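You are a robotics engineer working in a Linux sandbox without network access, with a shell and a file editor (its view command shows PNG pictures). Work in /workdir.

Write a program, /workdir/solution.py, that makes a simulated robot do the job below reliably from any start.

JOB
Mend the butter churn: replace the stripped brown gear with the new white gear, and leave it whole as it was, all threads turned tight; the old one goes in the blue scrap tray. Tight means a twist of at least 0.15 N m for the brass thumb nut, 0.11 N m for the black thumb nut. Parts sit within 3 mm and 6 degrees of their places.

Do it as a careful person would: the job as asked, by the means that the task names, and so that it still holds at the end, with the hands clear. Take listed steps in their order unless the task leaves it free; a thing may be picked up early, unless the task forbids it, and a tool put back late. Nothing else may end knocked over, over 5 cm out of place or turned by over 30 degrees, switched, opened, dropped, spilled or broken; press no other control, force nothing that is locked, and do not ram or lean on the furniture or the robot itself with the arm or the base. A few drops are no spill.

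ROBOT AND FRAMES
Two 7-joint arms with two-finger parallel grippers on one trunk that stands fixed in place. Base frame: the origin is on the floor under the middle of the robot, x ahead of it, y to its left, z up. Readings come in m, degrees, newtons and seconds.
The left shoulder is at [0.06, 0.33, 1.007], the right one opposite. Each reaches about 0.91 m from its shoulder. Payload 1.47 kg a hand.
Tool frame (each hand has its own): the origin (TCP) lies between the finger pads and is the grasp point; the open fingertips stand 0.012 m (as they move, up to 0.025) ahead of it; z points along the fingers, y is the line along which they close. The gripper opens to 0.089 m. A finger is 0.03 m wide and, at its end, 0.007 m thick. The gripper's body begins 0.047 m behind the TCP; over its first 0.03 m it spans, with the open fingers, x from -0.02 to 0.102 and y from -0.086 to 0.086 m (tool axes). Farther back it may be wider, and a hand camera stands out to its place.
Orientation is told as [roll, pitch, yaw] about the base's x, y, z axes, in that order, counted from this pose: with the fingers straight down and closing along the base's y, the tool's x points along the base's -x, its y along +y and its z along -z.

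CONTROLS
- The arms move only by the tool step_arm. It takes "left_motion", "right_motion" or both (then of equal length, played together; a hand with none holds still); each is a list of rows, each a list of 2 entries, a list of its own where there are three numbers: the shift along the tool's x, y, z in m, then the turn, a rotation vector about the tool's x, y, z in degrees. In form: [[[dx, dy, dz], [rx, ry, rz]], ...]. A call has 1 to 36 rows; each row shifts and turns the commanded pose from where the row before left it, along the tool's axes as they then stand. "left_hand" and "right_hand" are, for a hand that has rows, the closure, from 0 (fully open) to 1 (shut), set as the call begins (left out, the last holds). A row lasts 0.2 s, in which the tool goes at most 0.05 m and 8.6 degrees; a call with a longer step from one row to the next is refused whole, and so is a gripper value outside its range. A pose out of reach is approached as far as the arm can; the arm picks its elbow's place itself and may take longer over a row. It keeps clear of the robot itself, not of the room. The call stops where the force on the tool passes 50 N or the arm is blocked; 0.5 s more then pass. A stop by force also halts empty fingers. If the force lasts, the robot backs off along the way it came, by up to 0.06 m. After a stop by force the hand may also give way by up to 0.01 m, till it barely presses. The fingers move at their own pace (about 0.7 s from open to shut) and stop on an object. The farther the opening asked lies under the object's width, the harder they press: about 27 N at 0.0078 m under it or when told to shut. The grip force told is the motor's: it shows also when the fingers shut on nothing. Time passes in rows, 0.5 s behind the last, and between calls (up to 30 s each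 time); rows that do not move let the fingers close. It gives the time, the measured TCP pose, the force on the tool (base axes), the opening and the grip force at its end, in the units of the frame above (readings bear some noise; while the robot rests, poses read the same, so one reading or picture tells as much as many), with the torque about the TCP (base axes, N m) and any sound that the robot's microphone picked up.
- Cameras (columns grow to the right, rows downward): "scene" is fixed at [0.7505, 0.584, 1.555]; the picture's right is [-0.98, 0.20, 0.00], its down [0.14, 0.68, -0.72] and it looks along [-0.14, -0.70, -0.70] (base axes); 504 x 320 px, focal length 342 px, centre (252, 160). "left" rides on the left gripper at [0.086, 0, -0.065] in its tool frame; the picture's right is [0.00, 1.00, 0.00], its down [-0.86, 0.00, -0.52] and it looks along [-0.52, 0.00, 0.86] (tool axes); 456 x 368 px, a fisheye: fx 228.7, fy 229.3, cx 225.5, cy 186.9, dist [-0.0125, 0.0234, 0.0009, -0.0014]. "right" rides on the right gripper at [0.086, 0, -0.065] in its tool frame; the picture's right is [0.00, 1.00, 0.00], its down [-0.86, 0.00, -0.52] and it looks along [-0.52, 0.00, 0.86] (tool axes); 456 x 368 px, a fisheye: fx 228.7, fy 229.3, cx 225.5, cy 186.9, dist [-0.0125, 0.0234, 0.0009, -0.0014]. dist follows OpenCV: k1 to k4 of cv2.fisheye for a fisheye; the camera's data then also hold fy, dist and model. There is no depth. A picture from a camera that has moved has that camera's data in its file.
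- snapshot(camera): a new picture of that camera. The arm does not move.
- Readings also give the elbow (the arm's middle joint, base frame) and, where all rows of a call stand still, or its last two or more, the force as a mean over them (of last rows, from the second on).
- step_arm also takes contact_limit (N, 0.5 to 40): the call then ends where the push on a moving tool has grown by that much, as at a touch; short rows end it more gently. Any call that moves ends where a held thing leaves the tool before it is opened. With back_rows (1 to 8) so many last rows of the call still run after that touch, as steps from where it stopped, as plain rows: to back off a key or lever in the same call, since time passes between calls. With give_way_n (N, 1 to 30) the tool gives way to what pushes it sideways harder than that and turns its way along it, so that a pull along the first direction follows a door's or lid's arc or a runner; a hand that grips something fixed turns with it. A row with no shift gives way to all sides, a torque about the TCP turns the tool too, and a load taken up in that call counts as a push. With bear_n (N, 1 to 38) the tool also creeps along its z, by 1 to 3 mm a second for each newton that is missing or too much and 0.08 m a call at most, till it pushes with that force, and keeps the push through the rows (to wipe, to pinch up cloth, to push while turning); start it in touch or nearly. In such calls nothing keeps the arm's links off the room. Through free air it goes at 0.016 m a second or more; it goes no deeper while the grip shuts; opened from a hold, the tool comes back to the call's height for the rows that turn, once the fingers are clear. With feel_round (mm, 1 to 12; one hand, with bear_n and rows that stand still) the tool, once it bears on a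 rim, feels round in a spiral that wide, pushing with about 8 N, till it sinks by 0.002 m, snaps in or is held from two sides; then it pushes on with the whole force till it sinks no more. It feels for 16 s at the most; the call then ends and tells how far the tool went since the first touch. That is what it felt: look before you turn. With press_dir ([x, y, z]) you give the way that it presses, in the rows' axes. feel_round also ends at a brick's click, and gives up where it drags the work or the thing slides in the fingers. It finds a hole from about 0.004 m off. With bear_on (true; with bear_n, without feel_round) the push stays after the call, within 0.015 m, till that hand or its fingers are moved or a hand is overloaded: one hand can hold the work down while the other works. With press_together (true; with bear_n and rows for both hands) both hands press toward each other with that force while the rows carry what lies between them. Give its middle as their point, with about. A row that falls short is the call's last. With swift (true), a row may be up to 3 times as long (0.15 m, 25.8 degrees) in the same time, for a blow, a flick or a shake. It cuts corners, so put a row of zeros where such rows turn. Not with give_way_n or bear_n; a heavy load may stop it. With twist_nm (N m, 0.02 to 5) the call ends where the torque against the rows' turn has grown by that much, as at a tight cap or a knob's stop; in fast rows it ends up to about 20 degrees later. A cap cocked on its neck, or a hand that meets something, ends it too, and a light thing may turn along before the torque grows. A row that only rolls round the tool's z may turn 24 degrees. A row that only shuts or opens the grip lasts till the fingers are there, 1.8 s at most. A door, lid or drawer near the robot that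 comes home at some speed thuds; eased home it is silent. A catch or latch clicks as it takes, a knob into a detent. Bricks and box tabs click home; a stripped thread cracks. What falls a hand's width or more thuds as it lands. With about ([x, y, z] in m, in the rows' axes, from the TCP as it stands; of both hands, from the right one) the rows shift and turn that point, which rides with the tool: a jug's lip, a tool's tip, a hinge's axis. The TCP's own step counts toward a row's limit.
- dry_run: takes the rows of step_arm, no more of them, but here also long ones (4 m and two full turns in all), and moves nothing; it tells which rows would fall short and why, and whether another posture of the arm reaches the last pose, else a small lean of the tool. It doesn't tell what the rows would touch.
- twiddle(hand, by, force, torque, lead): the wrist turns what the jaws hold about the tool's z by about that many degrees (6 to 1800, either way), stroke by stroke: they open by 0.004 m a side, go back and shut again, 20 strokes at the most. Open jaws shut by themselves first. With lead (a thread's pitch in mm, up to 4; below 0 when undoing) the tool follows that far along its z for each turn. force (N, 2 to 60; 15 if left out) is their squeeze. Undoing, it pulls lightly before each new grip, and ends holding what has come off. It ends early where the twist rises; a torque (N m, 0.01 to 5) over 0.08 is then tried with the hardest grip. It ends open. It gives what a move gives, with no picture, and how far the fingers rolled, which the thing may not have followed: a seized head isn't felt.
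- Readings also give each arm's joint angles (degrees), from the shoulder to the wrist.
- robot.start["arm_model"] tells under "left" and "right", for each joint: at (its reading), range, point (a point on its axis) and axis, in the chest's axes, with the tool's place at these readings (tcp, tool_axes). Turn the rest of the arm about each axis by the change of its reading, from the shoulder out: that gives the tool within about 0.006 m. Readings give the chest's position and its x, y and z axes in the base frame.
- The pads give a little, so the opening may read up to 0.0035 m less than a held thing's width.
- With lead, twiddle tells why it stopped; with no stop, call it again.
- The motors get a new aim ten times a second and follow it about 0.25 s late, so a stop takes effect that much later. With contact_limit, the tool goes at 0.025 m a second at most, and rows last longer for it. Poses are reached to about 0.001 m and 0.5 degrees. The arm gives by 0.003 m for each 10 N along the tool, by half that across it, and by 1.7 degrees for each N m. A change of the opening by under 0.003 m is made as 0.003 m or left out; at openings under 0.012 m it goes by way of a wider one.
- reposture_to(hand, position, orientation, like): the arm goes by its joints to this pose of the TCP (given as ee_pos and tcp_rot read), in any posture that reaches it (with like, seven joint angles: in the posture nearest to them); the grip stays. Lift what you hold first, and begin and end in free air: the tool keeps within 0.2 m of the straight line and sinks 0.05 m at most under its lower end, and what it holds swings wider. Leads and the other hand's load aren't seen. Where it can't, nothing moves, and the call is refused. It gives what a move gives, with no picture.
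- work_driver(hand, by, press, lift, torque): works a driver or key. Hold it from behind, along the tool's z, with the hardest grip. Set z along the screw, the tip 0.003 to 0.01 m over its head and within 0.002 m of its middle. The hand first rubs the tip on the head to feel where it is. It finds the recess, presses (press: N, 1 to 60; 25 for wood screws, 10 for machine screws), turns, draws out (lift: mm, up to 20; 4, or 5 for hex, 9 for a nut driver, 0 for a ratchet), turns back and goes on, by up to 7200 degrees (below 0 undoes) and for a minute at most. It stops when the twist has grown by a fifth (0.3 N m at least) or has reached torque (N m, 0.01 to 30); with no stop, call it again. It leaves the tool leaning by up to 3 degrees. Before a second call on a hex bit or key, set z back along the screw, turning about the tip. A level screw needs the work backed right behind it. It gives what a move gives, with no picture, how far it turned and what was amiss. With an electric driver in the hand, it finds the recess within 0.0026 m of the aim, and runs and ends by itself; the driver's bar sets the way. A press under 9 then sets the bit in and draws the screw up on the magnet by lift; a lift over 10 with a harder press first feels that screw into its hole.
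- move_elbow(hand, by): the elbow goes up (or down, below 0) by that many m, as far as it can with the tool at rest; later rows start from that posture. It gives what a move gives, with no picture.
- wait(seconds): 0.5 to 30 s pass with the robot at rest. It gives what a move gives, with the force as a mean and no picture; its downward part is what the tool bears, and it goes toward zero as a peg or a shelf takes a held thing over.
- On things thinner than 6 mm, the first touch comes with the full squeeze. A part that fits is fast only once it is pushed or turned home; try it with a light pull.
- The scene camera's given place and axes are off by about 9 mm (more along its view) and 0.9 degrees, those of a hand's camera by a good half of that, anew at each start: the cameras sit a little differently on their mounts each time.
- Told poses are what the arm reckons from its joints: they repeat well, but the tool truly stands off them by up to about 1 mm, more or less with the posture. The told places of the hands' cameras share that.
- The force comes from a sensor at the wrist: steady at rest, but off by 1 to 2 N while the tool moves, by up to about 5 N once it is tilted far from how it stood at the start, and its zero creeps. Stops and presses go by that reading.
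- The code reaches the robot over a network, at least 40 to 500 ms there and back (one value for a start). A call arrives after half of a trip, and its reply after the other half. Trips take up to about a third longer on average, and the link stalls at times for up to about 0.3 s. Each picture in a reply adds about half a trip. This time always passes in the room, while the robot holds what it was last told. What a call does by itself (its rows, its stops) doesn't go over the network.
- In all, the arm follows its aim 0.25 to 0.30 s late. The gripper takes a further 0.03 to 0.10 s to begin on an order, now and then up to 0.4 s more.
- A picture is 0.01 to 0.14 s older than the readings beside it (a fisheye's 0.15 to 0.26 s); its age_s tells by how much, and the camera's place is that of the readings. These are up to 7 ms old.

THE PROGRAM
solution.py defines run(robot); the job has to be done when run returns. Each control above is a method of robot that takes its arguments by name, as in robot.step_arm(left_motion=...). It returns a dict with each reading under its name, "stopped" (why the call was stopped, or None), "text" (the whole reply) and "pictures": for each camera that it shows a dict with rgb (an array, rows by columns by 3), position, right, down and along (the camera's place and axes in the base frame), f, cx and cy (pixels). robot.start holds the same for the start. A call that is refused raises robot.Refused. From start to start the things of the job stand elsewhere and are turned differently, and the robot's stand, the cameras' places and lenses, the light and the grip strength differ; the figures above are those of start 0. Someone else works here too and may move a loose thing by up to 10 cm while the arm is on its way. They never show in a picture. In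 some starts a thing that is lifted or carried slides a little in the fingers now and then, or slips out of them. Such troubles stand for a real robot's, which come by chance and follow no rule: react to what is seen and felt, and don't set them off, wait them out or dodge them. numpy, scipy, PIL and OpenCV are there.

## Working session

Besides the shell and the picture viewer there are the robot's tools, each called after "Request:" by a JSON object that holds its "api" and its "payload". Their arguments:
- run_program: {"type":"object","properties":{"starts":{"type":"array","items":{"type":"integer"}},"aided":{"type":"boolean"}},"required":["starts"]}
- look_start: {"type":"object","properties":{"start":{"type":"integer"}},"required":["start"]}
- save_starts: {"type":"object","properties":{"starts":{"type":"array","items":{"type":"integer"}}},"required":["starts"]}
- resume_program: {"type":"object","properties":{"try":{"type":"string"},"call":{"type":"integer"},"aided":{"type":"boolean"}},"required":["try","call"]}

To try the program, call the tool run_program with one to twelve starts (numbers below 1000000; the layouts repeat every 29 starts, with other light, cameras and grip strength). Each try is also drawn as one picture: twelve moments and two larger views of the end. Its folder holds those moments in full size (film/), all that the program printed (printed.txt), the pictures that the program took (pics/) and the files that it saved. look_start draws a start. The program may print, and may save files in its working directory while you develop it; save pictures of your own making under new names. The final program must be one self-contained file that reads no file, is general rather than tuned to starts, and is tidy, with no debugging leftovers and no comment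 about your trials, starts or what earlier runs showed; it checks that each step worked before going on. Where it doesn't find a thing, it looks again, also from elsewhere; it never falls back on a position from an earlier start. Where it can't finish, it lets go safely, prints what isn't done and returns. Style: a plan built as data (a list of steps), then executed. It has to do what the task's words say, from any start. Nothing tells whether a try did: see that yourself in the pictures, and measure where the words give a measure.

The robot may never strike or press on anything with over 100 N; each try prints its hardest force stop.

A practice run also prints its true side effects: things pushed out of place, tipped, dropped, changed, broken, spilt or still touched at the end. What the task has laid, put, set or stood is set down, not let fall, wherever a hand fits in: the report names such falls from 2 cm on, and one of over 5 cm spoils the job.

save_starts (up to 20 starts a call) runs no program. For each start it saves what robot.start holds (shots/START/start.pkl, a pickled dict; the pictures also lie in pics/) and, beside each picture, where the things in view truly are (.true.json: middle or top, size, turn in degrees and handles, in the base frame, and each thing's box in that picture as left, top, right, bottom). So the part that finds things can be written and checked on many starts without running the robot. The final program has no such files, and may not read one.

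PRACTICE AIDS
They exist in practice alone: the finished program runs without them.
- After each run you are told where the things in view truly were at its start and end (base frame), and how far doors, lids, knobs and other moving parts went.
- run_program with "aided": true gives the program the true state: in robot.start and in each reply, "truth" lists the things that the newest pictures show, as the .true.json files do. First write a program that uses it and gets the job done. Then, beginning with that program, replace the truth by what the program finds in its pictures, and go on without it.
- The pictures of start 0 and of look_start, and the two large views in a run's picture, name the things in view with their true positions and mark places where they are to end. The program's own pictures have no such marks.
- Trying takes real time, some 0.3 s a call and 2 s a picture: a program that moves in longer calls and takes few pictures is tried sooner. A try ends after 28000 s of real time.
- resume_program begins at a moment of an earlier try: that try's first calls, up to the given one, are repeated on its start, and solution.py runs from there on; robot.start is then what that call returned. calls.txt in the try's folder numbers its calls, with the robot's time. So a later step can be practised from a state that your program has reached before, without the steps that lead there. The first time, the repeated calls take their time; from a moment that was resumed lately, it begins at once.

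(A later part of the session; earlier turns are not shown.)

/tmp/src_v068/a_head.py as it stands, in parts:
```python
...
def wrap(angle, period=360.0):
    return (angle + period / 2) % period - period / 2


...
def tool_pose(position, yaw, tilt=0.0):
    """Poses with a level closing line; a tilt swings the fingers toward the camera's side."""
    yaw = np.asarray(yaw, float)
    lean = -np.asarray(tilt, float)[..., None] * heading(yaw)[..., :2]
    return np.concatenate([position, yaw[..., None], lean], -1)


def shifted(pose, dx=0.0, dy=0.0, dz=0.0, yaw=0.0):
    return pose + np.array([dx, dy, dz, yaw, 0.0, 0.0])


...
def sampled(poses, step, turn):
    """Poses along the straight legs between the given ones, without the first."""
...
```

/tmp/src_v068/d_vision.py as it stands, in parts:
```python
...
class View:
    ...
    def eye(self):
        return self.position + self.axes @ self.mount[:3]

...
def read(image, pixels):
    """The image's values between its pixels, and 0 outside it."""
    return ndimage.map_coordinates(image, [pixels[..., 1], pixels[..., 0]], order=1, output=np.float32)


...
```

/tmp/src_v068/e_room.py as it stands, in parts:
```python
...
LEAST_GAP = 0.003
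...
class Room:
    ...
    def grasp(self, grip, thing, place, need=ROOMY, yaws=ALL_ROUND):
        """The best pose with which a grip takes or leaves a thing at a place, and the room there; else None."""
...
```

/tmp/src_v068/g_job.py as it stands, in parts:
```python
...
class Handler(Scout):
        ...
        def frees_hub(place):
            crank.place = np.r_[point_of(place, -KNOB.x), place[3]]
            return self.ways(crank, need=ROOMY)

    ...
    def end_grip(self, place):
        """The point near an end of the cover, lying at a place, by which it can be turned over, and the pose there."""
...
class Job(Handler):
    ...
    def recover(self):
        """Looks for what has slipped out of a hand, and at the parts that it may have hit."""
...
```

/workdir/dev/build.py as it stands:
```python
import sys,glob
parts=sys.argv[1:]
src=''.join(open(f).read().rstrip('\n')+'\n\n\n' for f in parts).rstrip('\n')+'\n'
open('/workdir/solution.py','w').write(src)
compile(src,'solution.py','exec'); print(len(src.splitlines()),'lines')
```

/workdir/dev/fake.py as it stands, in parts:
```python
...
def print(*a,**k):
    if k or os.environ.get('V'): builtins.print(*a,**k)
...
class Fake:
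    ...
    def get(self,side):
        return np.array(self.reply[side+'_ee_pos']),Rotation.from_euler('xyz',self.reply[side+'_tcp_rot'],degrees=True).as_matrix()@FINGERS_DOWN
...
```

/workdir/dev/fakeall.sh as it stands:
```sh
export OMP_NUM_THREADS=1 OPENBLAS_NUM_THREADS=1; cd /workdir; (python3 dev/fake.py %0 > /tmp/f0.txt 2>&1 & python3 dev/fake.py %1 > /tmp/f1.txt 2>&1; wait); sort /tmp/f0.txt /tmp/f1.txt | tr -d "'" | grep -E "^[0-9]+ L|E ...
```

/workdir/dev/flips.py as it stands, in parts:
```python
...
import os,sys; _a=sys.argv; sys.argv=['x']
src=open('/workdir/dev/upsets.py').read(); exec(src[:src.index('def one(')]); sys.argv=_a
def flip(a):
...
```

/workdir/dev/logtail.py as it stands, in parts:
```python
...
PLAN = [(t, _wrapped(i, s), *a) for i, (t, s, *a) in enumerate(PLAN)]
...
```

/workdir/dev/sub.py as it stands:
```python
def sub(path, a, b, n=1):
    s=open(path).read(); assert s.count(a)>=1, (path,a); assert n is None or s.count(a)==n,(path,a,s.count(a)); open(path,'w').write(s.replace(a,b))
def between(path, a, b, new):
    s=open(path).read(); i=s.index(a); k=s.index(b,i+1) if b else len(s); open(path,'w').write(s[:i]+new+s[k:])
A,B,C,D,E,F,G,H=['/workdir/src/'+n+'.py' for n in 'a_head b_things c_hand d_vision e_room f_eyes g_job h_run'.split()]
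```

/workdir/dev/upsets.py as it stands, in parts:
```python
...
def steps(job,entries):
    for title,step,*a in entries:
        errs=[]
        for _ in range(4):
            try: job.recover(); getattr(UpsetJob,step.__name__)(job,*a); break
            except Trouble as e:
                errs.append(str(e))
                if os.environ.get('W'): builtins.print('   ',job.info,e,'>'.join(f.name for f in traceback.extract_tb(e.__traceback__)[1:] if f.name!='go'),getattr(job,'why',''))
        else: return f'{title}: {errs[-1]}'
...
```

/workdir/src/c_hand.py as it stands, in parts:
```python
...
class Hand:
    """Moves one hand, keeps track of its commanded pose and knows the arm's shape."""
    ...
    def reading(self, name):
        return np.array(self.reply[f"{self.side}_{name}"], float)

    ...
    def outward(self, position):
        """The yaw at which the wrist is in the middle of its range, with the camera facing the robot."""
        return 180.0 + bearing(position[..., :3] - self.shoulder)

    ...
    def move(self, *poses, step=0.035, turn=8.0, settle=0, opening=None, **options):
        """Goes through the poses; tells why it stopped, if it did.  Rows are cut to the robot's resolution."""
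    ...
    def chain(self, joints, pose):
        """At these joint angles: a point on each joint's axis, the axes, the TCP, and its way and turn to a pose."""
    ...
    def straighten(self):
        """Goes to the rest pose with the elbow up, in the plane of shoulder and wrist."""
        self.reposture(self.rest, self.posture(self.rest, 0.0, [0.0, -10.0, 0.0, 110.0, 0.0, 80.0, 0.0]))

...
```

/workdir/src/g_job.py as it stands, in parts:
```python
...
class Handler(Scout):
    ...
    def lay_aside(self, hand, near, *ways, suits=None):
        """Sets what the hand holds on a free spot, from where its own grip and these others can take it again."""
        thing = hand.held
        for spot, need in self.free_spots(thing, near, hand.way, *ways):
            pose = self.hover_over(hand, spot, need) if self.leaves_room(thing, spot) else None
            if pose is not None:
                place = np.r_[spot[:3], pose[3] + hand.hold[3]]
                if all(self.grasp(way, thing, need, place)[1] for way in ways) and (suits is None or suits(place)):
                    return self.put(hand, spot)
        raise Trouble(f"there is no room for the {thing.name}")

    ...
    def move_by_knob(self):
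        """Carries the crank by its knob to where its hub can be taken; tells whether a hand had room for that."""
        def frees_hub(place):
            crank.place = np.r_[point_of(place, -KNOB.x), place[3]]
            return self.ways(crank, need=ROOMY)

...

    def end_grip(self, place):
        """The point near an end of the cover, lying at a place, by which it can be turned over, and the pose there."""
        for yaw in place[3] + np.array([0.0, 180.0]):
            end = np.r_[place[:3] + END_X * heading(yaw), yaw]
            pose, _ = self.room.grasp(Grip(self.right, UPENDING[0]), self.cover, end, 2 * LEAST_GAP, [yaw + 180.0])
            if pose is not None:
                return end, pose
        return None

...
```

```bash
cd /workdir && sed -i 's/for _ in range(4):\n            try: job.recover/X/' dev/upsets.py && python3 - <<'E'
s=open('/workdir/dev/upsets.py').read()
s=s.replace("        for _ in range(4):\n            try: job.recover()","        for _ in range(int(os.environ.get('A',4))):\n            try: job.recover()").replace("getattr(job,'why',''))","getattr(job,'why',''),flush=True)")
open('/workdir/dev/upsets.py','w').write(s)
E
A=8 W=1 python3 dev/upsets.py fall 2 49/5/1 51/12/1 2>&1 | cut -c1-420; cat dev/logtail.py dev/fliptail.py dev/droptail.py
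```

```text
    fell to [ 0.586 -0.244] lying 286 slip remove>lay_aside>put>put 
    fell to [ 0.576 -0.042] lying 95 slip install>insert 
    fell to [ 0.586 -0.244] lying 286 the right hand has no clear way recover>retrieve>retrieve>tip_back>tip_back>carry_off>lay_aside>put>put ('elbow', array([  0.59,  -0.24,   0.83, 147.77,  27.53,  12.38]), array([  0.59,  -0.23,   0.82, 190.  ,  59.09,  10.42]), array([0.0483, 0.0392]))
    fell to [ 0.586 -0.244] lying 286 the right hand has no clear way recover>retrieve>retrieve>lie_of>locate>locate ('elbow', array([  0.59,  -0.24,   0.77, 147.77,  27.53,  12.38]), array([  0.5 ,  -0.26,   0.84, 189.28,   0.  ,   0.  ]), array([0.0241, 0.05  ]))
    fell to [ 0.576 -0.042] lying 95 the left hand has no clear way recover>retrieve>retrieve>lie_of>locate>locate ('elbow', array([  0.39,  -0.28,   1.13, 180.  ,  -0.03,   0.03]), array([  0.56,   0.04,   0.84, 216.94,   0.  ,   0.  ]), array([0.05  , 0.0245]))
    fell to [ 0.586 -0.244] lying 286 the right hand has no clear way recover>retrieve>retrieve>tip_back>tip_back>carry_off>lay_aside>put>put ('elbow', array([  0.59,  -0.24,   0.85, 155.96,  28.17,  17.67]), array([  0.59,  -0.23,   0.82, 200.  ,  56.38,  20.52]), array([0.0464, 0.0329]))
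    fell to [ 0.576 -0.042] lying 95 the left hand has no clear way recover>retrieve>retrieve>lie_of>locate>locate ('elbow', array([  0.39,  -0.28,   1.13, 180.  ,  -0.03,   0.03]), array([  0.56,   0.04,   0.84, 216.94,   0.  ,   0.  ]), array([0.05  , 0.0245]))
    fell to [ 0.576 -0.042] lying 95 the left hand has no clear way recover>retrieve>retrieve>lie_of>locate>locate ('elbow', array([  0.39,  -0.28,   1.13, 180.  ,  -0.03,   0.03]), array([  0.56,   0.04,   0.84, 216.94,   0.  ,   0.  ]), array([0.05  , 0.0245]))
    fell to [ 0.576 -0.042] lying 95 the left hand has no clear way recover>retrieve>retrieve>lie_of>locate>locate ('elbow', array([  0.39,  -0.28,   1.13, 180.  ,  -0.03,   0.03]), array([  0.56,   0.04,   0.84, 216.94,   0.  ,   0.  ]), array([0.05  , 0.0245]))
    fell to [ 0.576 -0.042] lying 95 the left hand has no clear way recover>retrieve>retrieve>lie_of>locate>locate ('elbow', array([  0.39,  -0.28,   1.13, 180.  ,  -0.03,   0.03]), array([  0.56,   0.04,   0.84, 216.94,   0.  ,   0.  ]), array([0.05  , 0.0245]))
brass nut 0 of 2
49/5/1 fell to [ 0.586 -0.244] lying 286 churn [ 0.69 -0.13] [tip-15>60.0] None j5 104 j6 -71 swing 40 13s
51/12/1 fell to [ 0.576 -0.042] lying 95 churn [ 0.67 -0.06] [tip55>55.0, tip0>0.0, tip-15>60.0] None j5 58 j6 -66 swing 20 17s
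# ---- development only: logging
import pickle, sys, time, traceback, builtins, copy
_LOG, _TXT = [], open("trace.txt", "w")
_say = builtins.print
def print(*a):
    _TXT.write(" ".join(map(str, a)) + "\n"); _TXT.flush()
    if str(a[0]).startswith(("Trouble", "Not done", "The churn", "!")): _say(*a)
np.set_printoptions(precision=4, suppress=True, linewidth=220)
_NAMES = {"white gear": "new white gear", "brown gear": "stripped brown gear", "cover": "gear cover", "crank": "churn crank", "brass nut": "brass thumb nut", "black nut": "black thumb nut", "tray": "blue scrap tray", "churn": "butter churn"}
_JOB = []
class _Spy:
    def __init__(self, robot): self._r, self.start, self.Refused, self.n, self.t = robot, robot.start, robot.Refused, _N0, 0
    def __getattr__(self, name):
        def call(**k):
            r = getattr(self._r, name)(**k); self.n += 1
            side = k.get("hand") or ("left" if "left_motion" in k else "right")
            who = [f.name for f in traceback.extract_stack()[:-1] if f.filename.endswith("solution.py") and not f.name.startswith(("_", "<", "run", "play"))]
            if "time" in r:
                self.t = r["time"]; g = lambda n: np.array(r.get(f"{side}_{n}", []))
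                opts = {a: b for a, b in k.items() if "motion" not in a and a not in ("like", "position", "orientation")}
                rows = len(k.get(side + "_motion", []))
                extra = [l for l in r["text"].split("\n") if "sound" in l or "heard" in l]
                print(f"#{self.n} t{self.t:.0f} {side[0]} {'>'.join(who[-3:])} {rows}r {opts} p{g('ee_pos')} r{g('tcp_rot')} F{g('force')} T{g('ft_torque')} w{g('gripper_width')} j{g('joint angles').round().astype(int)}", (r["stopped"] or "")[:70], *extra)
            else:
                job = _JOB[0]; hand = getattr(job, k["camera"])
                _LOG.append(dict(n=self.n, who=who, side=hand.side, pic=r["pictures"][hand.side], truth=r.get("truth") or [], pose=hand.pose, opening=hand.opening, mount=hand.mount.copy(), held=hand.held and hand.held.name, hold=copy.copy(hand.hold), free=free_view(hand), table_z=job.room.table_z,
                                 things={n: (t.where, copy.copy(t.place)) for n, t in job.things.items()}))
                print(f"#{self.n} snap {len(_LOG) - 1} {'>'.join(who[-4:])}", *[f"[{t['name'].split()[-2][:5]}{t['name'].split()[-1][:1]} {t['centre']} {t.get('yaw', 0):.0f} {t.get('tilt')}]".replace(", ", " ") for t in _LOG[-1]["truth"] if "centre" in t and t['name'] in _NAMES.values()])
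            return r
        return call
_note = Scout.note
def _noting(self, thing, place):
    if place is not thing.place: print("   note", thing.name, place)
    return _note(self, thing, place)
Scout.note = _noting
_search, _fit = search, fit
def search(*a, **k):
    r = _search(*a, **k); print("   search", round(float(r[0]), 2), r[1]); return r
def fit(*a, **k):
    r = _fit(*a, **k); print("   fit", round(r[1], 2), r[0], a[0][0].mount if (k.get("seen") or len(a) > 5) else ""); return r
_init = Scout.__init__
def _initing(self, robot): _JOB.append(self); _init(self, robot)
Scout.__init__ = _initing
_run = run
def run(robot):
    spy = _Spy(robot)
    try:
        _run(spy)
    finally:
        job = _JOB[0]
        pickle.dump(dict(log=_LOG, start={k: v for k, v in robot.start.items() if k != "pictures"}), open("log.pkl", "wb"))
# checkpoints at the start of each step
_CKPT = {}
def _state(job):
    def hand(h): return {k: (v.name if isinstance(v, Thing) else None if isinstance(v, Grip) else copy.deepcopy(v)) for k, v in vars(h).items() if k not in ("robot", "reply")} | {"reply": {k: v for k, v in h.reply.items() if k not in ("pictures", "truth", "arm_model")}}
    simple = lambda o: {k: copy.deepcopy(v) for k, v in vars(o).items() if isinstance(v, (int, float, bool, np.ndarray, np.floating, type(None)))}
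    return dict(job=simple(job), room=simple(job.room), things={n: {"where": t.where, **simple(t)} for n, t in job.things.items()}, left=hand(job.left), right=hand(job.right))
def _wrapped(i, step):
    def _f(job, *a):
        _CKPT.setdefault(i, (job.robot.n, _state(job))); pickle.dump(_CKPT, open("ckpt.pkl", "wb"))
        print(f"== step {i} {step.__name__} {a}")
        return getattr(Job, step.__name__)(job, *a)
    return _f
PLAN = [(t, _wrapped(i, s), *a) for i, (t, s, *a) in enumerate(PLAN)]
_N0 = 0
def attempt(job, title, step, *arguments):
    try:
        step(job, *arguments)
        return True
    except Exception as trouble:
        print(f"Trouble at '{title}': {trouble}")
        if not isinstance(trouble, Trouble): print("! " + traceback.format_exc()[-700:])
        return False
def _telling(cls, name, show=lambda a, r: r):
    f = getattr(cls, name)
    def _g(self, *a, **k):
        r = f(self, *a, **k); print("  ", name, show(a, r)); return r
    _g.__name__ = name
    setattr(cls, name, _g)
_telling(Job, "feel_top", lambda a, r: (a[0].name, round(1000 * r, 1)))
_telling(Job, "tighten", lambda a, r: (a[0].name, "idle", a[1], r))
_telling(Hand, "set_elbow", lambda a, r: round(r, 3))
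_telling(Scout, "in_place")
_telling(Scout, "lie_of")
# ---- development only: turn the cover over and back, with views of both faces
def _look(job, label):
    for height, yaw in ((0.14, None), (0.14, job.right.outward(job.cover.place) + 70), (0.12, None)):
        view = job.locate(job.right, job.cover, yaw, height=height)
        t = [t for t in _LOG[-1]["truth"] if t["name"] == "gear cover"]
        _LOG[-1]["face"] = job.cover.place.copy()
        _say("!", label, height, "chamfer", round(float(chamfer_seen(view, job.cover)), 3), "tilt", t and t[0]["tilt"], "blur", round(job.right.mount[6], 2)) if False else None
def _flip(job):
    cover = job.cover
    job.bring_near(cover)
    _look(job, "before")
    if not job.end_grip(cover.place):
        job.pick(job.upright, cover); job.lay_aside(job.right, cover.place, suits=job.end_grip); job.locate(job.right, cover, height=0.14)
    job.turn_over(cover)
    job.bring_near(cover)
    _look(job, "turned")
def _back(job):
    job.face_up(job.cover); _look(job, "face up")
PLAN = PLAN[:8] + [("flip", _flip), ("back", _back)]
# ---- development only: lets things fall on the way
_RNG, _P, _DROPS = np.random.default_rng(int(time.time())), 0.4, {}
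_ONLY, _P = ("white gear", "cover"), 0.6
_go = Scout.go
def _dropping(self, hand, goal, opening=None, ignore=(), settle=0):
    thing = hand.held
    if thing and thing.name in _ONLY and _DROPS.get(thing.name, 0) < 1 and _RNG.random() < _P and norm(goal[:3] - hand.aim[:3]) > 0.08:
        path = self.room.route(hand, goal, hand.opening, ignore)
        poses = sampled([hand.aim, *path], 0.01, 4.0)
        k = _RNG.integers(1, len(poses) - 1)
        hand.move(*poses[:k:3], poses[k])
        at = hand.held_place
        hand.move(poses[min(k + 5, len(poses) - 1)], opening=thing.width + 0.007)
        hand.grip(0.0)
        _DROPS[thing.name] = _DROPS.get(thing.name, 0) + 1
        self.robot._r.wait(seconds=2); self.robot.n += 2
        t = [t for t in self.robot._r.snapshot(camera="scene").get("truth") or [] if t["name"] == _NAMES[thing.name]]
        print("! drop", thing.name, "from", at[:3].round(3), "off seat", round(float(norm(at[:2] - self.seat_of(thing)[:2])), 3), "to", t and (t[0]["centre"], t[0].get("tilt")))
        self.check(hand)
    _go(self, hand, goal, opening, ignore, settle)
Scout.go = _dropping
PLAN = PLAN[:12] + PLAN[15:16] + PLAN[-1:]
```

View /workdir/start0/pics/000_scene.png

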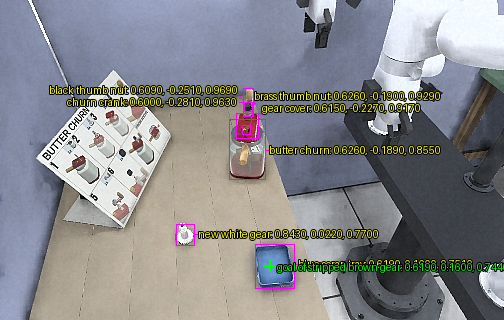

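```bash
cd /workdir && cat > dev/wristtail.py <<'E'
# ---- development only: the wrist through its singular direction
def _model(hand, joints, poses, damping=0.0004):
    out = []
    for pose in poses:
        points, axes, tcp, miss = hand.chain(joints, pose)
        rates = np.c_[np.cross(axes, tcp - points), axes]
        joints = joints + np.degrees(rates @ np.linalg.solve(rates.T @ rates + damping * np.eye(6), miss)); out.append(joints)
    return np.array(out)
def run(robot):
    import pickle
    hand, log = Hand(robot, "left"), []
    for off in (0, 4, 8, 12, 16, 22, 30):
        hand.straighten()
        p = np.array([0.66, 0.38, 0.88]); yaw = hand.outward(p) + off
        hand.move(tool_pose(p, yaw, 0.0), settle=1)
        j0, start, real = hand.reading("joint angles"), hand.aim.copy(), []
        for tilt in (16, 24, 32, 40, 48, 56, 64):
            s = hand.move(tool_pose(p, yaw, tilt)); real.append(hand.reading("joint angles"))
        path = [start, tool_pose(p, yaw, 64), tool_pose(p, yaw, 64)]
        m = _model(hand, j0, sampled(path, 0.02, 5.0))
        print(off, "real j5", np.array(real)[:, 4].round().astype(int).tolist(), "j6", np.array(real)[:, 5].round().astype(int).tolist(), "end", real[-1].round().astype(int).tolist(), "model", m[-1].round().astype(int).tolist(), "max", int(np.abs(m[:, 4]).max()), s)
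        log.append((off, j0, start, p, yaw, real))
        hand.move(tool_pose(p, yaw, 0.0)); hand.move(shifted(hand.aim, dx=-0.15, dz=0.2))
    pickle.dump((log, {k: v for k, v in robot.start.items() if k != "pictures"}), open("wrist.pkl", "wb"))
E
python3 dev/build.py src/*.py dev/wristtail.py
```

```text
1902 lines
```

Request:
{"api": "run_program", "payload": {"starts": [0], "aided": true}}

```text
start 0: the program ran to its end; ended at 134 s after 77 calls; force stops 0; side effects: none; picture: runs/069_start0/film.png
truly, at the start (base frame, m): butter churn middle [0.626, -0.189, 0.855], turned -106.0 degrees; new white gear middle [0.843, 0.022, 0.77], turned 73.0 degrees; gear cover middle [0.615, -0.227, 0.917], turned -106.0 degrees; churn crank middle [0.6, -0.281, 0.963], turned -106.0 degrees; brass thumb nut middle [0.626, -0.19, 0.929], turned -106.0 degrees; black thumb nut middle [0.609, -0.251, 0.969], turned -106.0 degrees; stripped brown gear middle [0.609, -0.251, 0.93], turned -106.0 degrees; churn scrap top [0.619, 0.16, 0.744], turned -95.0 degrees; blue scrap tray middle [0.619, 0.16, 0.751], turned -95.0 degrees
truly, at the end (base frame, m): butter churn middle [0.626, -0.189, 0.855], turned -106.0 degrees; new white gear middle [0.843, 0.022, 0.77], turned 73.0 degrees; gear cover middle [0.615, -0.227, 0.917], turned -106.0 degrees; churn crank middle [0.6, -0.281, 0.963], turned -106.0 degrees; brass thumb nut middle [0.626, -0.19, 0.929], turned -106.0 degrees; black thumb nut middle [0.609, -0.251, 0.969], turned -106.0 degrees; stripped brown gear middle [0.609, -0.251, 0.93], turned -106.0 degrees; churn scrap top [0.619, 0.16, 0.744], turned -95.0 degrees; blue scrap tray middle [0.619, 0.16, 0.751], turned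 -95.0 degrees
truly, parts that move: wheelie bin lid turns from 0 (shut) to 110 (open) degrees: -0 at the start, -0 to -0 on the way, -0 at the end
0 real j5 [3, 4, 5, 8, 6, 6, 4] j6 [33, 20, 6, -8, -22, -36, -51] end [-12, 30, 9, 137, 4, -51, -6] model [-12, 30, 9, 137, 3, -51, -6] max 8 None
4 real j5 [2, 1, -2, -2, 0, 1, 4] j6 [33, 20, 6, -7, -22, -36, -50] end [14, 31, -18, 137, 4, -50, 8] model [14, 31, -18, 137, 3, -50, 9] max 3 None
8 real j5 [0, -3, -8, -13, -10, -3, 3] j6 [34, 20, 7, -7, -21, -34, -47] end [37, 37, -41, 137, 3, -47, 25] model [37, 38, -42, 137, 2, -47, 27] max 12 None
12 real j5 [-2, -6, -15, -23, -19, -10, -2] j6 [34, 21, 9, -5, -19, -32, -43] end [52, 48, -59, 137, -2, -43, 45] model [53, 49, -60, 137, -4, -44, 47] max 25 None
16 real j5 [-3, -9, -20, -32, -29, -21, -10] j6 [34, 22, 10, -3, -17, -30, -39] end [61, 58, -70, 137, -10, -39, 64] model [61, 60, -72, 136, -12, -40, 68] max 37 None
22 real j5 [-5, -14, -26, -43, -48, -41, -25] j6 [36, 24, 14, 3, -12, -26, -34] end [68, 71, -81, 134, -25, -34, 93] model [68, 73, -83, 133, -30, -35, 99] max 56 None
30 real j5 [-8, -17, -32, -50, -69, -71, -53] j6 [37, 27, 19, 12, 5, -17, -26] end [71, 77, -88, 127, -53, -26, 127] model [60, 39, -65, 119, -117, 12, 165] max 117 None
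```

```bash
cd /workdir && time bash dev/fakeall.sh | cut -c1-170; time python3 dev/flips.py 1 2>&1 | cut -c1-220
```

```text
30 L1 ok [Er30>17, Er17>5, Er7>23, brown:l0/30, white:l16/30, Er28>6, Er6>-16, Er-32>-14, Er-14>4] rows 1006 least 0.018 j5 35 j6 19 swing 22 15s
31 L2 ok [brown:r8/30, white:r45/24, Er36>22, Er22>8, Er25>3] rows 935 least 0.010 j5 56 j6 -25 swing 23 9s
32 L3 ok [brown:l16/30, white:r8/13] rows 1091 least 0.017 j5 35 j6 25 swing 0 10s
33 L4 ok [Er39>24, Er24>10, Er3>11, brown:l0/27, white:r31/30] rows 1056 least 0.006 j5 35 j6 32 swing 15 14s
34 L5 ok [brown:l16/30, white:r31/29] rows 1050 least 0.017 j5 35 j6 25 swing 0 13s
35 L6 ok [Er19>-1, brown:l45/30, white:l0/30, Er-6>7] rows 1106 least 0.017 j5 35 j6 -37 swing 19 16s
36 L7 ok [Er48>36, Er36>24, brown:l0/30, churn[ 0.  0. 30.], white:r45/18, churn[  0.0001  -0.     -30.    ]] rows 1198 least 0.027 j5 38 j6 18 swing 12 15s
37 L8 ok [Er51>35, brown:l8/20, white:l8/30, Er42>21] rows 1091 least 0.015 j5 35 j6 26 swing 21 14s
38 L9 ok [brown:l8/24, white:l16/30] rows 1001 least 0.017 j5 35 j6 35 swing 0 12s
39 L10 ok [Er46>33, Er43>27, Er27>11, Er-13>0, Er0>13, brown:l16/30, white:l0/30] rows 1062 least 0.014 j5 35 j6 25 swing 16 12s
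40 L11 ok [brown:l0/29] rows 1026 least 0.015 j5 37 j6 25 swing 0 14s
41 L12 ok [brown:l16/30, white:r8/30, Er30>13, Er13>-5] rows 1085 least 0.010 j5 35 j6 19 swing 18 12s
42 L13 ok [brown:l31/30] rows 1024 least 0.097 j5 50 j6 -9 swing 0 10s
43 L14 ok [Er55>41, Er41>27] rows 840 least 0.014 j5 39 j6 34 swing 14 8s
44 L15 ok [brown:l0/21, white:l0/30] rows 1042 least 0.020 j5 35 j6 28 swing 0 13s
45 L16 ok [] rows 878 least 0.036 j5 43 j6 27 swing 0 9s
46 L17 ok [Er45>29, Er29>13, brown:l16/30, churn[-0.04 -0.05  0.  ], white:r45+/19, churn[0.0399 0.05   0.    ], Er-41>-20] rows 1193 least 0.030 j5 42 j6 -15 swing 20 20
47 L18 ok [brown:l0/30, Er35>28] rows 1005 least 0.005 j5 49 j6 27 swing 8 13s
48 L19 ok [Er33>20, Er20>6, brown:l0/30, white:l24/30] rows 1065 least 0.025 j5 35 j6 28 swing 13 13s
49 L20 ok [Er46>23, Er-1>-20, Er-8>-24, brown:r24/22, Er-14>-30, Er-30>-47, brown:l8/30, white:l8/30, white:r24/30, Er-54>-67] rows 1222 least 0.007 j5 61 j6 30 swing 23 
50 L21 ok [Er12>-4, brown:r24/30, Er17>2, Er2>-12] rows 948 least 0.009 j5 35 j6 18 swing 16 7s
51 L22 ok [brown:l0/29, Er42>22, Er22>1] rows 946 least 0.012 j5 52 j6 25 swing 21 10s
52 L23 ok [brown:l0/30, white:l31/30] rows 1084 least 0.007 j5 37 j6 -4 swing 0 11s
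53 L24 ok [Er51>38, Er38>25, brown:l0/30, white:l31/30, Er-6>17] rows 1035 least 0.022 j5 35 j6 -7 swing 23 15s
54 L25 ok [brown:l38/30, white:r16/30, Er22>7, Er7>-9, Er11>-2, Er-2>-15] rows 1062 least 0.011 j5 35 j6 -16 swing 16 12s
55 L26 ok [brown:l8/30, white:r16/30, Er49>27, Er27>5, Er22>1] rows 1072 least 0.010 j5 48 j6 31 swing 22 10s
56 L27 ok [brown:r16/30] rows 915 least 0.032 j5 35 j6 29 swing 0 11s
57 L28 ok [brown:r24/30, white:r24/30, Er46>30, Er30>13] rows 927 least 0.027 j5 39 j6 20 swing 17 10s
58 L0 ok [brown:r8/30, white:l38/30, Er23>2] rows 1011 least 0.010 j5 35 j6 -11 swing 22 12s
30 [ 0.73 -0.44] flip: the cover can't be brought where it has to go [] 0.018 j5 35 j6 19 swing 17
31 [ 0.78 -0.49] ok ['cover:r8/8', 'relaid', 'Er32>19', 'Er19>6'] 0.027 j5 66 j6 -81 swing 13
32 [ 0.68 -0.02] ok ['relaid', 'cover:r0/7', 'Er21>1', 'Er-5>7'] 0.017 j5 60 j6 -87 swing 21
33 [ 0.81 -0.23] flip: the cover can't be brought where it has to go [] 0.006 j5 35 j6 32 swing 15
34 [ 0.75 -0.05] ok ['cover:l45/23', 'Er45>27', 'Er27>10', 'Er10>-8', 'Er-36>-12', 'Er-12>12'] 0.027 j5 70 j6 -84 swing 24
35 [ 0.57 -0.29] ok ['Er11>-2', 'Er-2>-15', 'brass:r8/22', 'black:r0/4', 'cover:r31/18', 'Er-22>-41', 'Er-44>-36', 'Er-36>-29', 'Er-29>-22', 'relaid', 'Er-8>-26', 'Er-26>-44', 'Er-44>-27', 'Er-27>-9', 'Er-9>8', 'Er55>43'
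36 [ 0.68 -0.42] ok ['relaid', 'Er-38>-19'] 0.018 j5 77 j6 -81 swing 20
37 [0.76 0.07] ok ['cover:l24/30', 'relaid', 'Er35>18', 'Er7>-16'] 0.013 j5 39 j6 -88 swing 24
38 [ 0.81 -0.34] flip: there is no room for the cover ['cover:r16/14', 'relaid'] 0.018 j5 62 j6 16 swing 0
39 [ 0.79 -0.27] ok ['cover:r8/20', 'relaid'] 0.017 j5 48 j6 -76 swing 16
40 [ 0.62 -0.32] ok ['Er17>9'] -0.009 j5 44 j6 -77 swing 9
41 [ 0.77 -0.5 ] ok ['Er33>10', 'Er10>-14', 'brass:r0/11', 'cover:r8/14'] 0.019 j5 73 j6 -78 swing 23
42 [ 0.63 -0.26] ok ['relaid'] 0.044 j5 74 j6 -9 swing 0
43 [ 0.65 -0.35] ok ['Er-11>12', 'Er12>35'] 0.028 j5 56 j6 -75 swing 26
multiprocessing.pool.RemoteTraceback: 
"""
Traceback (most recent call last):
  File "/workdir/dev/flips.py", line 20, in flip
    r=r or steps(job,[('flip',go)])
           ~~~~~^^^^^^^^^^^^^^^^^^^
  File "<string>", line 64, in steps
  File "/workdir/dev/flips.py", line 18, in go
    job.turn_over(c); job.bring_near(c)
    ~~~~~~~~~~~~~^^^
  File "<string>", line 1391, in turn_over
TypeError: cannot unpack non-iterable NoneType object
"""

The above exception was the direct cause of the following exception:

Traceback (most recent call last):
  File "/workdir/dev/flips.py", line 26, in <module>
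    for o in P.imap(flip,list(cases.values())): builtins.print(*o,sep='\n',flush=True)
             ~~~~~~^^^^^^^^^^^^^^^^^^^^^^^^^^^
TypeError: cannot unpack non-iterable NoneType object
real	3m10.701s
user	6m10.834s
sys	0m1.494s

real	2m50.703s
user	5m37.485s
sys	0m1.065s
```

```bash
cd /workdir && cat /tmp/faces.py /tmp/holes2.py /tmp/holes3.py
```

```text
exec(open('/workdir/dev/env.py').read())
for d in sorted(glob.glob('runs/'+sys.argv[1])):
    L=pickle.load(open(d+'/log.pkl','rb'))['log']; c=make_things()['cover']; o=[]
    for e in L:
        if 'face' in e:
            c.place=e['face']; o.append(f"{tr(e,'gear cover')['tilt']}:{chamfer_seen(View(e['pic'],e['mount']),c):.3f}")
    print(d[5:],round(e['mount'][6],2),*o)
exec(open('/workdir/dev/env.py').read())
O=pickle.load(open('/tmp/covers.pkl','rb'))
R=np.arange(0.008,0.016,0.0001); ang=np.arange(0,360,7.5)
rows=[]
for o in O:
    if o['share']<0.85: continue
    v=View(o['pic'],o['mount']); 
    pts=R[None,:,None]*heading(ang)[:,None]+[0.025,0,0.01]
    px=v.pixels(placed(pts,o['place']))
    P=[read(v.tint[...,k],px) for k in range(3)]
    f=[]
    for p in (P[0],P[1],P[0]-P[1]):
        out=np.median(p[:,-15:],1,keepdims=True); inn=np.median(p[:,:10],1,keepdims=True)
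        g=ndimage.gaussian_filter1d(p,4,axis=1,order=1,mode='nearest'); r=R[np.argmax(g,1)]
        f.append(1000*np.median(r+np.roll(r,len(r)//2))/2)
    # normalised by the face outside
    N=[np.median(p/np.median(p[:,-15:],1,keepdims=True),0) for p in P]
    d=N[0]-N[1]
    half=lambda n,l: 1000*R[np.flatnonzero(n<l)[-1]] if (n<l).any() else 0
    rows.append((o['tilt'] or 0,o['run'],*f,d.max(),half(N[1],0.8),half(N[0],0.8),half(N[0],.6),o['mount'][6],np.linalg.norm(v.eye-o['place'][:3])))
A_=np.array([r[2:] for r in rows]); up=np.array([r[0]<90 for r in rows])
print('      rR rG rR-G  ring  G.8 R.8 R.6 blur dist')
for q in (0,.05,.5,.95,1): print('up  ',q,np.quantile(A_[up],q,axis=0).round(2))
for r in rows:
    if r[0]>90 or r[1].endswith('1007'): print(r[:2],np.round(r[2:],2))
for r in sorted([r for r in rows if r[0]<90],key=lambda r:-r[5])[:5]: print(r[:2],np.round(r[2:],2))
exec(open('/workdir/dev/env.py').read())
O=[o for o in pickle.load(open('/tmp/covers.pkl','rb')) if o['share']>0.85 and o['tilt'] is not None]
for d in sorted(glob.glob('runs/06[7-9]*')+glob.glob('runs/07*')):
    if not os.path.exists(d+'/log.pkl'): continue
    for e in pickle.load(open(d+'/log.pkl','rb'))['log']:
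        if 'face' in e and tr(e,'gear cover'): O.append(dict(run=d[5:],n=e['n'],pic=e['pic'],mount=e['mount'],place=e['face'],tilt=tr(e,'gear cover')['tilt'],new=1))
pickle.dump(O,open('/tmp/faces.pkl','wb'))
ims=[]
for run in ('068_start120','068_start336','068_start76','068_start85'):
  for o in [o for o in O if o['run']==run][:6]:
    v=View(o['pic'],o['mount']); g=grid([-0.046,-0.018],[0.043,0.018],0.0002,0.01); g=np.concatenate([g[:80],g[-180:]])
    px=v.pixels(placed(g,o['place'])).astype(np.float32)
    im=cv2.remap(np.ascontiguousarray(o['pic']['rgb'][...,::-1]),px[...,0],px[...,1],cv2.INTER_CUBIC)
    cv2.putText(im,f"{o['run'][9:]} {o['tilt']} d{norm(v.eye-o['place'][:3]):.2f}",(2,12),0,0.45,(0,255,0),1); ims.append(im)
sheet(ims,width=1090)
```

```bash
cd /workdir && python3 - <<'E'
exec(open('dev/sub.py').read())
sub(G,'''                if all(self.grasp(way, thing, need, place)[1] for way in ways) and (suits is None or suits(place)):
''','''                if all(self.grasp(way, thing, need, place)[1] for way in ways) and (not suits or suits(place, need)):
''')
sub(G,'''        def frees_hub(place):
''','''        def frees_hub(place, _):
''')
sub(G,'def end_grip(self, place):','def end_grip(self, place, need=LEAST_GAP):')
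sub(G,'self.cover, end, 2 * LEAST_GAP, [yaw + 180.0])','self.cover, end, need, [yaw + 180.0])')
s=open('dev/fliptail.py').read()
s=s.replace("for height, yaw in ((0.14, None), (0.14, job.right.outward(job.cover.place) + 70), (0.12, None)):","m = job.right.outward(job.cover.place); a = wrap(job.cover.place[3] + 90 - m, 180.0)\n    for height, yaw in ((0.12, None), (0.095, m + a), (0.095, m + a - 180 * np.sign(a)), (0.16, None)):")
s=s.replace('PLAN = PLAN[:8] + [("flip", _flip), ("back", _back)]','PLAN = PLAN[:8] + [("flip", _flip)]')
open('dev/fliptail.py','w').write(s)
E
python3 dev/build.py src/*.py dev/logtail.py dev/fliptail.py
```

```text
1984 lines
```

Request:
{"api": "run_program", "payload": {"starts": [169,148,120,85,336,76,353,354], "aided": true}}

```text
start 169: the program ran to its end; ended at 851 s after 323 calls; force stops 0; side effects: none; picture: runs/070_start169/film.png
truly, at the start (base frame, m): butter churn middle [0.675, -0.022, 0.855], turned -110.0 degrees; new white gear middle [0.848, 0.102, 0.77], turned 49.0 degrees; gear cover middle [0.662, -0.059, 0.917], turned -110.0 degrees; churn crank middle [0.643, -0.112, 0.963], turned -110.0 degrees; brass thumb nut middle [0.675, -0.024, 0.929], turned -110.0 degrees; black thumb nut middle [0.653, -0.083, 0.969], turned -110.0 degrees; stripped brown gear middle [0.653, -0.083, 0.93], turned -110.0 degrees; churn scrap top [0.662, 0.239, 0.744], turned -57.0 degrees
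truly, at the end (base frame, m): butter churn middle [0.675, -0.026, 0.855], turned -112.0 degrees; new white gear middle [0.848, 0.102, 0.77], turned 49.0 degrees; gear cover middle [0.746, -0.181, 0.794], turned 29.0 degrees; churn crank middle [0.718, -0.34, 0.762], turned -149.0 degrees; brass thumb nut middle [0.611, -0.22, 0.747], turned 19.0 degrees; black thumb nut middle [0.64, -0.325, 0.748], turned 83.0 degrees; stripped brown gear middle [0.651, -0.086, 0.93], turned -119.0 degrees; churn scrap top [0.662, 0.239, 0.744], turned -57.0 degrees
Trouble at 'flip': the right hand has no clear way
Trouble at 'flip': the right hand has no clear way
Trouble at 'flip': the cover has slipped out of the right hand
Trouble at 'flip': the right arm did not get into its posture
Trouble at 'flip': the right hand has no clear way
Trouble at 'flip': the right hand has no clear way
Trouble at 'flip': the right hand has no clear way
Trouble at 'flip': the right arm did not get into its posture
Not done: flip

start 148: the program ran to its end; ended at 524 s after 191 calls; force stops 0; side effects: none; picture: runs/070_start148/film.png
truly, at the start (base frame, m): butter churn middle [0.603, -0.123, 0.855], turned -67.0 degrees; new white gear middle [0.754, -0.137, 0.77], turned 127.0 degrees; gear cover middle [0.619, -0.159, 0.917], turned -67.0 degrees; churn crank middle [0.64, -0.211, 0.963], turned -67.0 degrees; brass thumb nut middle [0.604, -0.124, 0.929], turned -67.0 degrees; black thumb nut middle [0.628, -0.182, 0.969], turned -67.0 degrees; stripped brown gear middle [0.628, -0.182, 0.93], turned -67.0 degrees; churn scrap top [0.807, 0.213, 0.744], turned -118.0 degrees
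truly, at the end (base frame, m): butter churn middle [0.603, -0.122, 0.855], turned -67.0 degrees; new white gear middle [0.754, -0.137, 0.77], turned 127.0 degrees; gear cover middle [0.621, -0.346, 0.745], turned 161.0 degrees; churn crank middle [0.715, -0.456, 0.762], turned 171.0 degrees; brass thumb nut middle [0.73, -0.281, 0.747], turned 128.0 degrees; black thumb nut middle [0.626, -0.461, 0.748], turned 126.0 degrees; stripped brown gear middle [0.628, -0.182, 0.93], turned -67.0 degrees; churn scrap top [0.807, 0.213, 0.744], turned -118.0 degrees; butter churn leaflet middle [1.007, -0.308, 0.873], turned -86.0 degrees
The churn is mended.

start 120: the program ran to its end; ended at 566 s after 211 calls; force stops 0; side effects: none; picture: runs/070_start120/film.png
truly, at the start (base frame, m): butter churn middle [0.669, -0.22, 0.855], turned -89.0 degrees; new white gear middle [0.802, 0.002, 0.77], turned -166.0 degrees; gear cover middle [0.669, -0.26, 0.917], turned -89.0 degrees; churn crank middle [0.67, -0.316, 0.963], turned -89.0 degrees; brass thumb nut middle [0.669, -0.222, 0.929], turned -89.0 degrees; black thumb nut middle [0.669, -0.285, 0.969], turned -89.0 degrees; stripped brown gear middle [0.669, -0.285, 0.93], turned -89.0 degrees; churn scrap top [0.706, 0.305, 0.744], turned -90.0 degrees
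truly, at the end (base frame, m): butter churn middle [0.669, -0.22, 0.855], turned -89.0 degrees; new white gear middle [0.802, 0.002, 0.77], turned -166.0 degrees; gear cover middle [0.61, 0.006, 0.745], turned -141.0 degrees; churn crank middle [0.57, 0.119, 0.762], turned -139.0 degrees; brass thumb nut middle [0.551, -0.146, 0.747], turned 133.0 degrees; black thumb nut middle [0.565, -0.085, 0.748], turned 150.0 degrees; stripped brown gear middle [0.669, -0.284, 0.93], turned -89.0 degrees; churn scrap top [0.706, 0.305, 0.744], turned -90.0 degrees; blue scrap tray middle [0.706, 0.305, 0.751], turned -90.0 degrees; butter churn leaflet middle [0.983, -0.096, 0.873], turned -88.0 degrees
The churn is mended.

start 85: the program ran to its end; ended at 529 s after 215 calls; force stops 0; side effects: none; picture: runs/070_start85/film.png
truly, at the start (base frame, m): butter churn middle [0.668, -0.201, 0.855], turned -102.0 degrees; new white gear middle [0.709, -0.418, 0.77], turned 15.0 degrees; gear cover middle [0.66, -0.239, 0.917], turned -102.0 degrees; churn crank middle [0.648, -0.294, 0.963], turned -102.0 degrees; brass thumb nut middle [0.668, -0.202, 0.929], turned -102.0 degrees; black thumb nut middle [0.655, -0.264, 0.969], turned -102.0 degrees; stripped brown gear middle [0.655, -0.264, 0.93], turned -102.0 degrees; churn scrap top [0.649, 0.173, 0.744], turned -116.0 degrees
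truly, at the end (base frame, m): butter churn middle [0.668, -0.2, 0.855], turned -102.0 degrees; new white gear middle [0.709, -0.418, 0.77], turned 15.0 degrees; gear cover middle [0.604, -0.563, 0.745], turned 169.0 degrees; churn crank middle [0.614, 0.004, 0.762], turned -148.0 degrees; brass thumb nut middle [0.581, -0.446, 0.747], turned -25.0 degrees; black thumb nut middle [0.579, -0.385, 0.748], turned 114.0 degrees; stripped brown gear middle [0.655, -0.263, 0.93], turned -101.0 degrees; churn scrap top [0.649, 0.173, 0.744], turned -116.0 degrees
The churn is mended.

start 336: the program ran to its end; ended at 526 s after 217 calls; force stops 0; side effects: none; picture: runs/070_start336/film.png
truly, at the start (base frame, m): butter churn middle [0.724, -0.166, 0.855], turned -103.0 degrees; new white gear middle [0.853, -0.109, 0.77], turned 47.0 degrees; gear cover middle [0.715, -0.205, 0.917], turned -103.0 degrees; churn crank middle [0.703, -0.26, 0.963], turned -103.0 degrees; brass thumb nut middle [0.723, -0.167, 0.929], turned -103.0 degrees; black thumb nut middle [0.71, -0.229, 0.969], turned -103.0 degrees; stripped brown gear middle [0.71, -0.229, 0.93], turned -103.0 degrees; churn scrap top [0.717, 0.314, 0.744], turned -105.0 degrees
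truly, at the end (base frame, m): butter churn middle [0.717, -0.154, 0.855], turned -93.0 degrees; new white gear middle [0.853, -0.109, 0.77], turned 47.0 degrees; gear cover middle [0.709, -0.398, 0.745], turned 180.0 degrees; churn crank middle [0.613, 0.003, 0.762], turned -149.0 degrees; brass thumb nut middle [0.61, -0.399, 0.747], turned 103.0 degrees; black thumb nut middle [0.624, -0.339, 0.748], turned 102.0 degrees; stripped brown gear middle [0.714, -0.219, 0.93], turned -93.0 degrees; churn scrap top [0.717, 0.314, 0.744], turned -105.0 degrees; butter churn leaflet middle [1.071, -0.25, 0.873], turned -98.0 degrees
The churn is mended.

start 76: the program ran to its end; ended at 467 s after 194 calls; force stops 0; side effects: none; picture: runs/070_start76/film.png
truly, at the start (base frame, m): butter churn middle [0.692, -0.2, 0.855], turned -83.0 degrees; new white gear middle [0.665, -0.011, 0.77], turned 115.0 degrees; gear cover middle [0.697, -0.239, 0.917], turned -83.0 degrees; churn crank middle [0.704, -0.295, 0.963], turned -83.0 degrees; brass thumb nut middle [0.692, -0.202, 0.929], turned -83.0 degrees; black thumb nut middle [0.7, -0.264, 0.969], turned -83.0 degrees; stripped brown gear middle [0.7, -0.264, 0.93], turned -83.0 degrees; churn scrap top [0.638, 0.26, 0.744], turned -108.0 degrees
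truly, at the end (base frame, m): butter churn middle [0.691, -0.2, 0.855], turned -82.0 degrees; new white gear middle [0.665, -0.011, 0.77], turned 115.0 degrees; gear cover middle [0.581, 0.08, 0.745], turned 50.0 degrees; churn crank middle [0.731, -0.396, 0.762], turned 171.0 degrees; brass thumb nut middle [0.58, -0.34, 0.747], turned 31.0 degrees; black thumb nut middle [0.565, -0.4, 0.748], turned 116.0 degrees; stripped brown gear middle [0.7, -0.265, 0.93], turned -81.0 degrees; churn scrap top [0.638, 0.26, 0.744], turned -108.0 degrees; blue scrap tray middle [0.638, 0.26, 0.751], turned -108.0 degrees
The churn is mended.

start 353: the program ran to its end; ended at 752 s after 271 calls; force stops 0; side effects: none; picture: runs/070_start353/film.png
truly, at the start (base frame, m): butter churn middle [0.688, -0.192, 0.855], turned -127.0 degrees; new white gear middle [0.849, -0.252, 0.77], turned -127.0 degrees; gear cover middle [0.664, -0.224, 0.917], turned -127.0 degrees; churn crank middle [0.631, -0.269, 0.963], turned -127.0 degrees; brass thumb nut middle [0.687, -0.194, 0.929], turned -127.0 degrees; black thumb nut middle [0.65, -0.244, 0.969], turned -127.0 degrees; stripped brown gear middle [0.649, -0.244, 0.93], turned -127.0 degrees; churn scrap top [0.74, 0.19, 0.744], turned -98.0 degrees
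truly, at the end (base frame, m): butter churn middle [0.688, -0.193, 0.855], turned -126.0 degrees; new white gear middle [0.849, -0.252, 0.77], turned -127.0 degrees; gear cover middle [0.708, -0.433, 0.745], turned -1.0 degrees; churn crank middle [0.628, -0.011, 0.762], turned -149.0 degrees; brass thumb nut middle [0.609, -0.369, 0.747], turned 9.0 degrees; black thumb nut middle [0.625, -0.506, 0.748], turned 59.0 degrees; stripped brown gear middle [0.65, -0.244, 0.93], turned -125.0 degrees; churn scrap top [0.74, 0.19, 0.744], turned -98.0 degrees; butter churn leaflet middle [1.045, -0.259, 0.873], turned -80.0 degrees
Trouble at 'flip': the right hand was stopped: stopped in row 5 (right hand): the arm was blocked (forearm on something outside); the commanded pose is now the measured one
The churn is mended.

start 354: the program ran to its end; ended at 509 s after 193 calls; force stops 0; side effects: none; picture: runs/070_start354/film.png
truly, at the start (base frame, m): butter churn middle [0.699, -0.197, 0.855], turned -87.0 degrees; new white gear middle [0.675, 0.093, 0.77], turned -60.0 degrees; gear cover middle [0.701, -0.236, 0.917], turned -87.0 degrees; churn crank middle [0.704, -0.293, 0.963], turned -87.0 degrees; brass thumb nut middle [0.699, -0.198, 0.929], turned -87.0 degrees; black thumb nut middle [0.702, -0.261, 0.969], turned -87.0 degrees; stripped brown gear middle [0.702, -0.261, 0.93], turned -87.0 degrees; churn scrap top [0.752, 0.402, 0.744], turned -91.0 degrees
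truly, at the end (base frame, m): butter churn middle [0.699, -0.197, 0.855], turned -87.0 degrees; new white gear middle [0.675, 0.093, 0.77], turned -60.0 degrees; gear cover middle [0.575, -0.332, 0.745], turned 151.0 degrees; churn crank middle [0.588, -0.163, 0.762], turned -99.0 degrees; brass thumb nut middle [0.564, -0.086, 0.747], turned -124.0 degrees; black thumb nut middle [0.608, -0.026, 0.748], turned 150.0 degrees; stripped brown gear middle [0.703, -0.261, 0.93], turned -86.0 degrees; churn scrap top [0.752, 0.402, 0.744], turned -91.0 degrees
The churn is mended.
```

```bash
cd /workdir; awk '/== step 8/{f=1} f' runs/070_start169/trace.txt | grep -v "^   \(search\|fit\|note\)" | sed -E 's/ T\[[^]]*\]//; s/  +/ /g' | cut -c1-235 | head -110
```

```text
(no output)
```

```bash
cd /workdir && grep -B14 -A4 "^Trouble" runs/070_start353/trace.txt | grep -v "^   \(search\|fit\|note\)" | sed -E 's/ T\[[^]]*\]//; s/  +/ /g' | cut -c1-255; python3 /tmp/faces.py '070*'
```

```text
 set_elbow 0.076
#187 t518 r go>travel>move 10r {} p[0.5684 0.0523 0.8034] r[ 0. 12.1 -143.1] F[-1. 1.2 -0.5] w0.0836 j[ 25 36 14 99 -14 34 9] 
#188 snap 17 attempt>locate>snap [buttec [0.688 -0.193 0.855] -126 0] [whiteg [0.849 -0.252 0.77] -127 0] [gearc [0.626 0.094 0.745] 170 0] [churnc [0.628 -0.011 0.762] -149 0] [thumbn [0.609 -0.369 0.747] 9 0] [thumbn [0.625 -0.506 0.748] 59 0] [browng [
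 set_elbow 0.037
#189 t524 r go>travel>move 20r {'right_hand': 0.05405405405405406} p[0.5828 0.1033 0.7903] r[ -0.1 -24.2 -10.2] F[-0.6 1.2 0. ] w0.0836 j[ 27 47 22 86 -53 46 -92] 
#190 t526 r turn_over>come_down>move 6r {'contact_limit': 5} p[0.5926 0.1013 0.7673] r[ -0.1 -23.7 -10.2] F[-0.8 1.2 0. ] w0.0836 j[ 27 51 22 83 -53 45 -93] 
#191 t528 r turn_over>seize>grip 1r {'right_hand': 1.0} p[0.5924 0.1013 0.7672] r[ -0.2 -23.8 -10.1] F[-0.8 1.8 -0.3] w0.0581 j[ 27 51 22 83 -53 45 -92] 
#192 t530 r turn_over>carry_off>move 4r {} p[0.5931 0.1011 0.8073] r[ -0.2 -23.7 -10.1] F[-1.1 1.4 -1.7] w0.0581 j[ 26 47 24 84 -51 48 -95] 
 set_elbow 0.016
#193 t549 r go>travel>move 32r {} p[ 0.7311 -0.4295 1.1601] r[ 0.9 78. -179.1] F[-1.5 2.3 -3. ] w0.0581 j[ -74 27 70 94 -152 1 126] 
#194 t550 r go>travel>move 9r {} p[ 0.7305 -0.4286 1.0578] r[ 3.1 77.9 -177. ] F[-1.4 2.8 -2.7] w0.0581 j[ -78 42 77 106 -163 16 122] stopped in row 5 (right hand): the arm was blocked (forearm on somethi
Trouble at 'flip': the right hand was stopped: stopped in row 5 (right hand): the arm was blocked (forearm on something outside); the commanded pose is now the measured one
#195 t553 r let_go>feel>move 32r {'contact_limit': 3} p[ 0.7304 -0.4207 1.0438] r[ 8.3 77.9 -171.1] F[-1.1 2.4 -2.4] w0.0581 j[ -76 40 75 107 -169 17 128] stopped in row 6 (right hand): the arm was blocked (forearm on somethi
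#196 t554 r recover>let_go>grip 1r {'right_hand': 0.12049549549549554} p[ 0.7304 -0.4204 1.0436] r[ 8.3 77.9 -171. ] F[-1.3 2.4 -0.9] w0.0785 j[ -76 41 75 107 -169 17 128] heard: thud
#197 t557 r let_go>feel>move 7r {'contact_limit': 5} p[ 0.7302 -0.4205 1.0737] r[ 8.5 77.9 -170.9] F[-1. 2.5 -1.4] w0.0785 j[ -78 41 78 105 -160 14 119] 
 set_elbow -0.0
070_start120 0.28 0:0.001 0:0.001 0:0.001 0:0.002 180:0.019 180:0.056 180:0.063 180:0.002
070_start148 0.09 0:0.004 0:0.002 0:0.003 0:0.005 180:0.079 180:0.062 180:0.111 180:0.099
070_start169 0.11 0:0.003 0:0.003 0:0.003 0:0.002 0:0.003 0:0.003 0:0.009 0:0.002 0:0.012 0:0.008 0:0.005 0:0.001 0:0.001 0:0.005 0:0.018 0:0.001
070_start336 0.39 0:0.001 0:0.001 0:0.003 0:0.002 180:0.026 180:0.089 180:0.050 180:0.022
070_start353 0.2 0:0.003 0:0.004 0:0.004 0:0.002 0:0.003 0:0.005 0:0.005 0:0.002 180:0.123 180:0.142 180:0.107 180:0.093
070_start354 0.14 0:0.001 0:0.003 0:0.003 0:0.001 180:0.087 180:0.009 180:0.071 180:0.118
070_start76 0.24 0:0.001 0:0.009 0:0.006 0:0.001 180:0.062 180:0.118 180:0.087 180:0.071
070_start85 0.36 0:0.002 0:0.018 0:0.001 0:0.001 180:0.052 180:0.152 180:0.006 180:0.029
```

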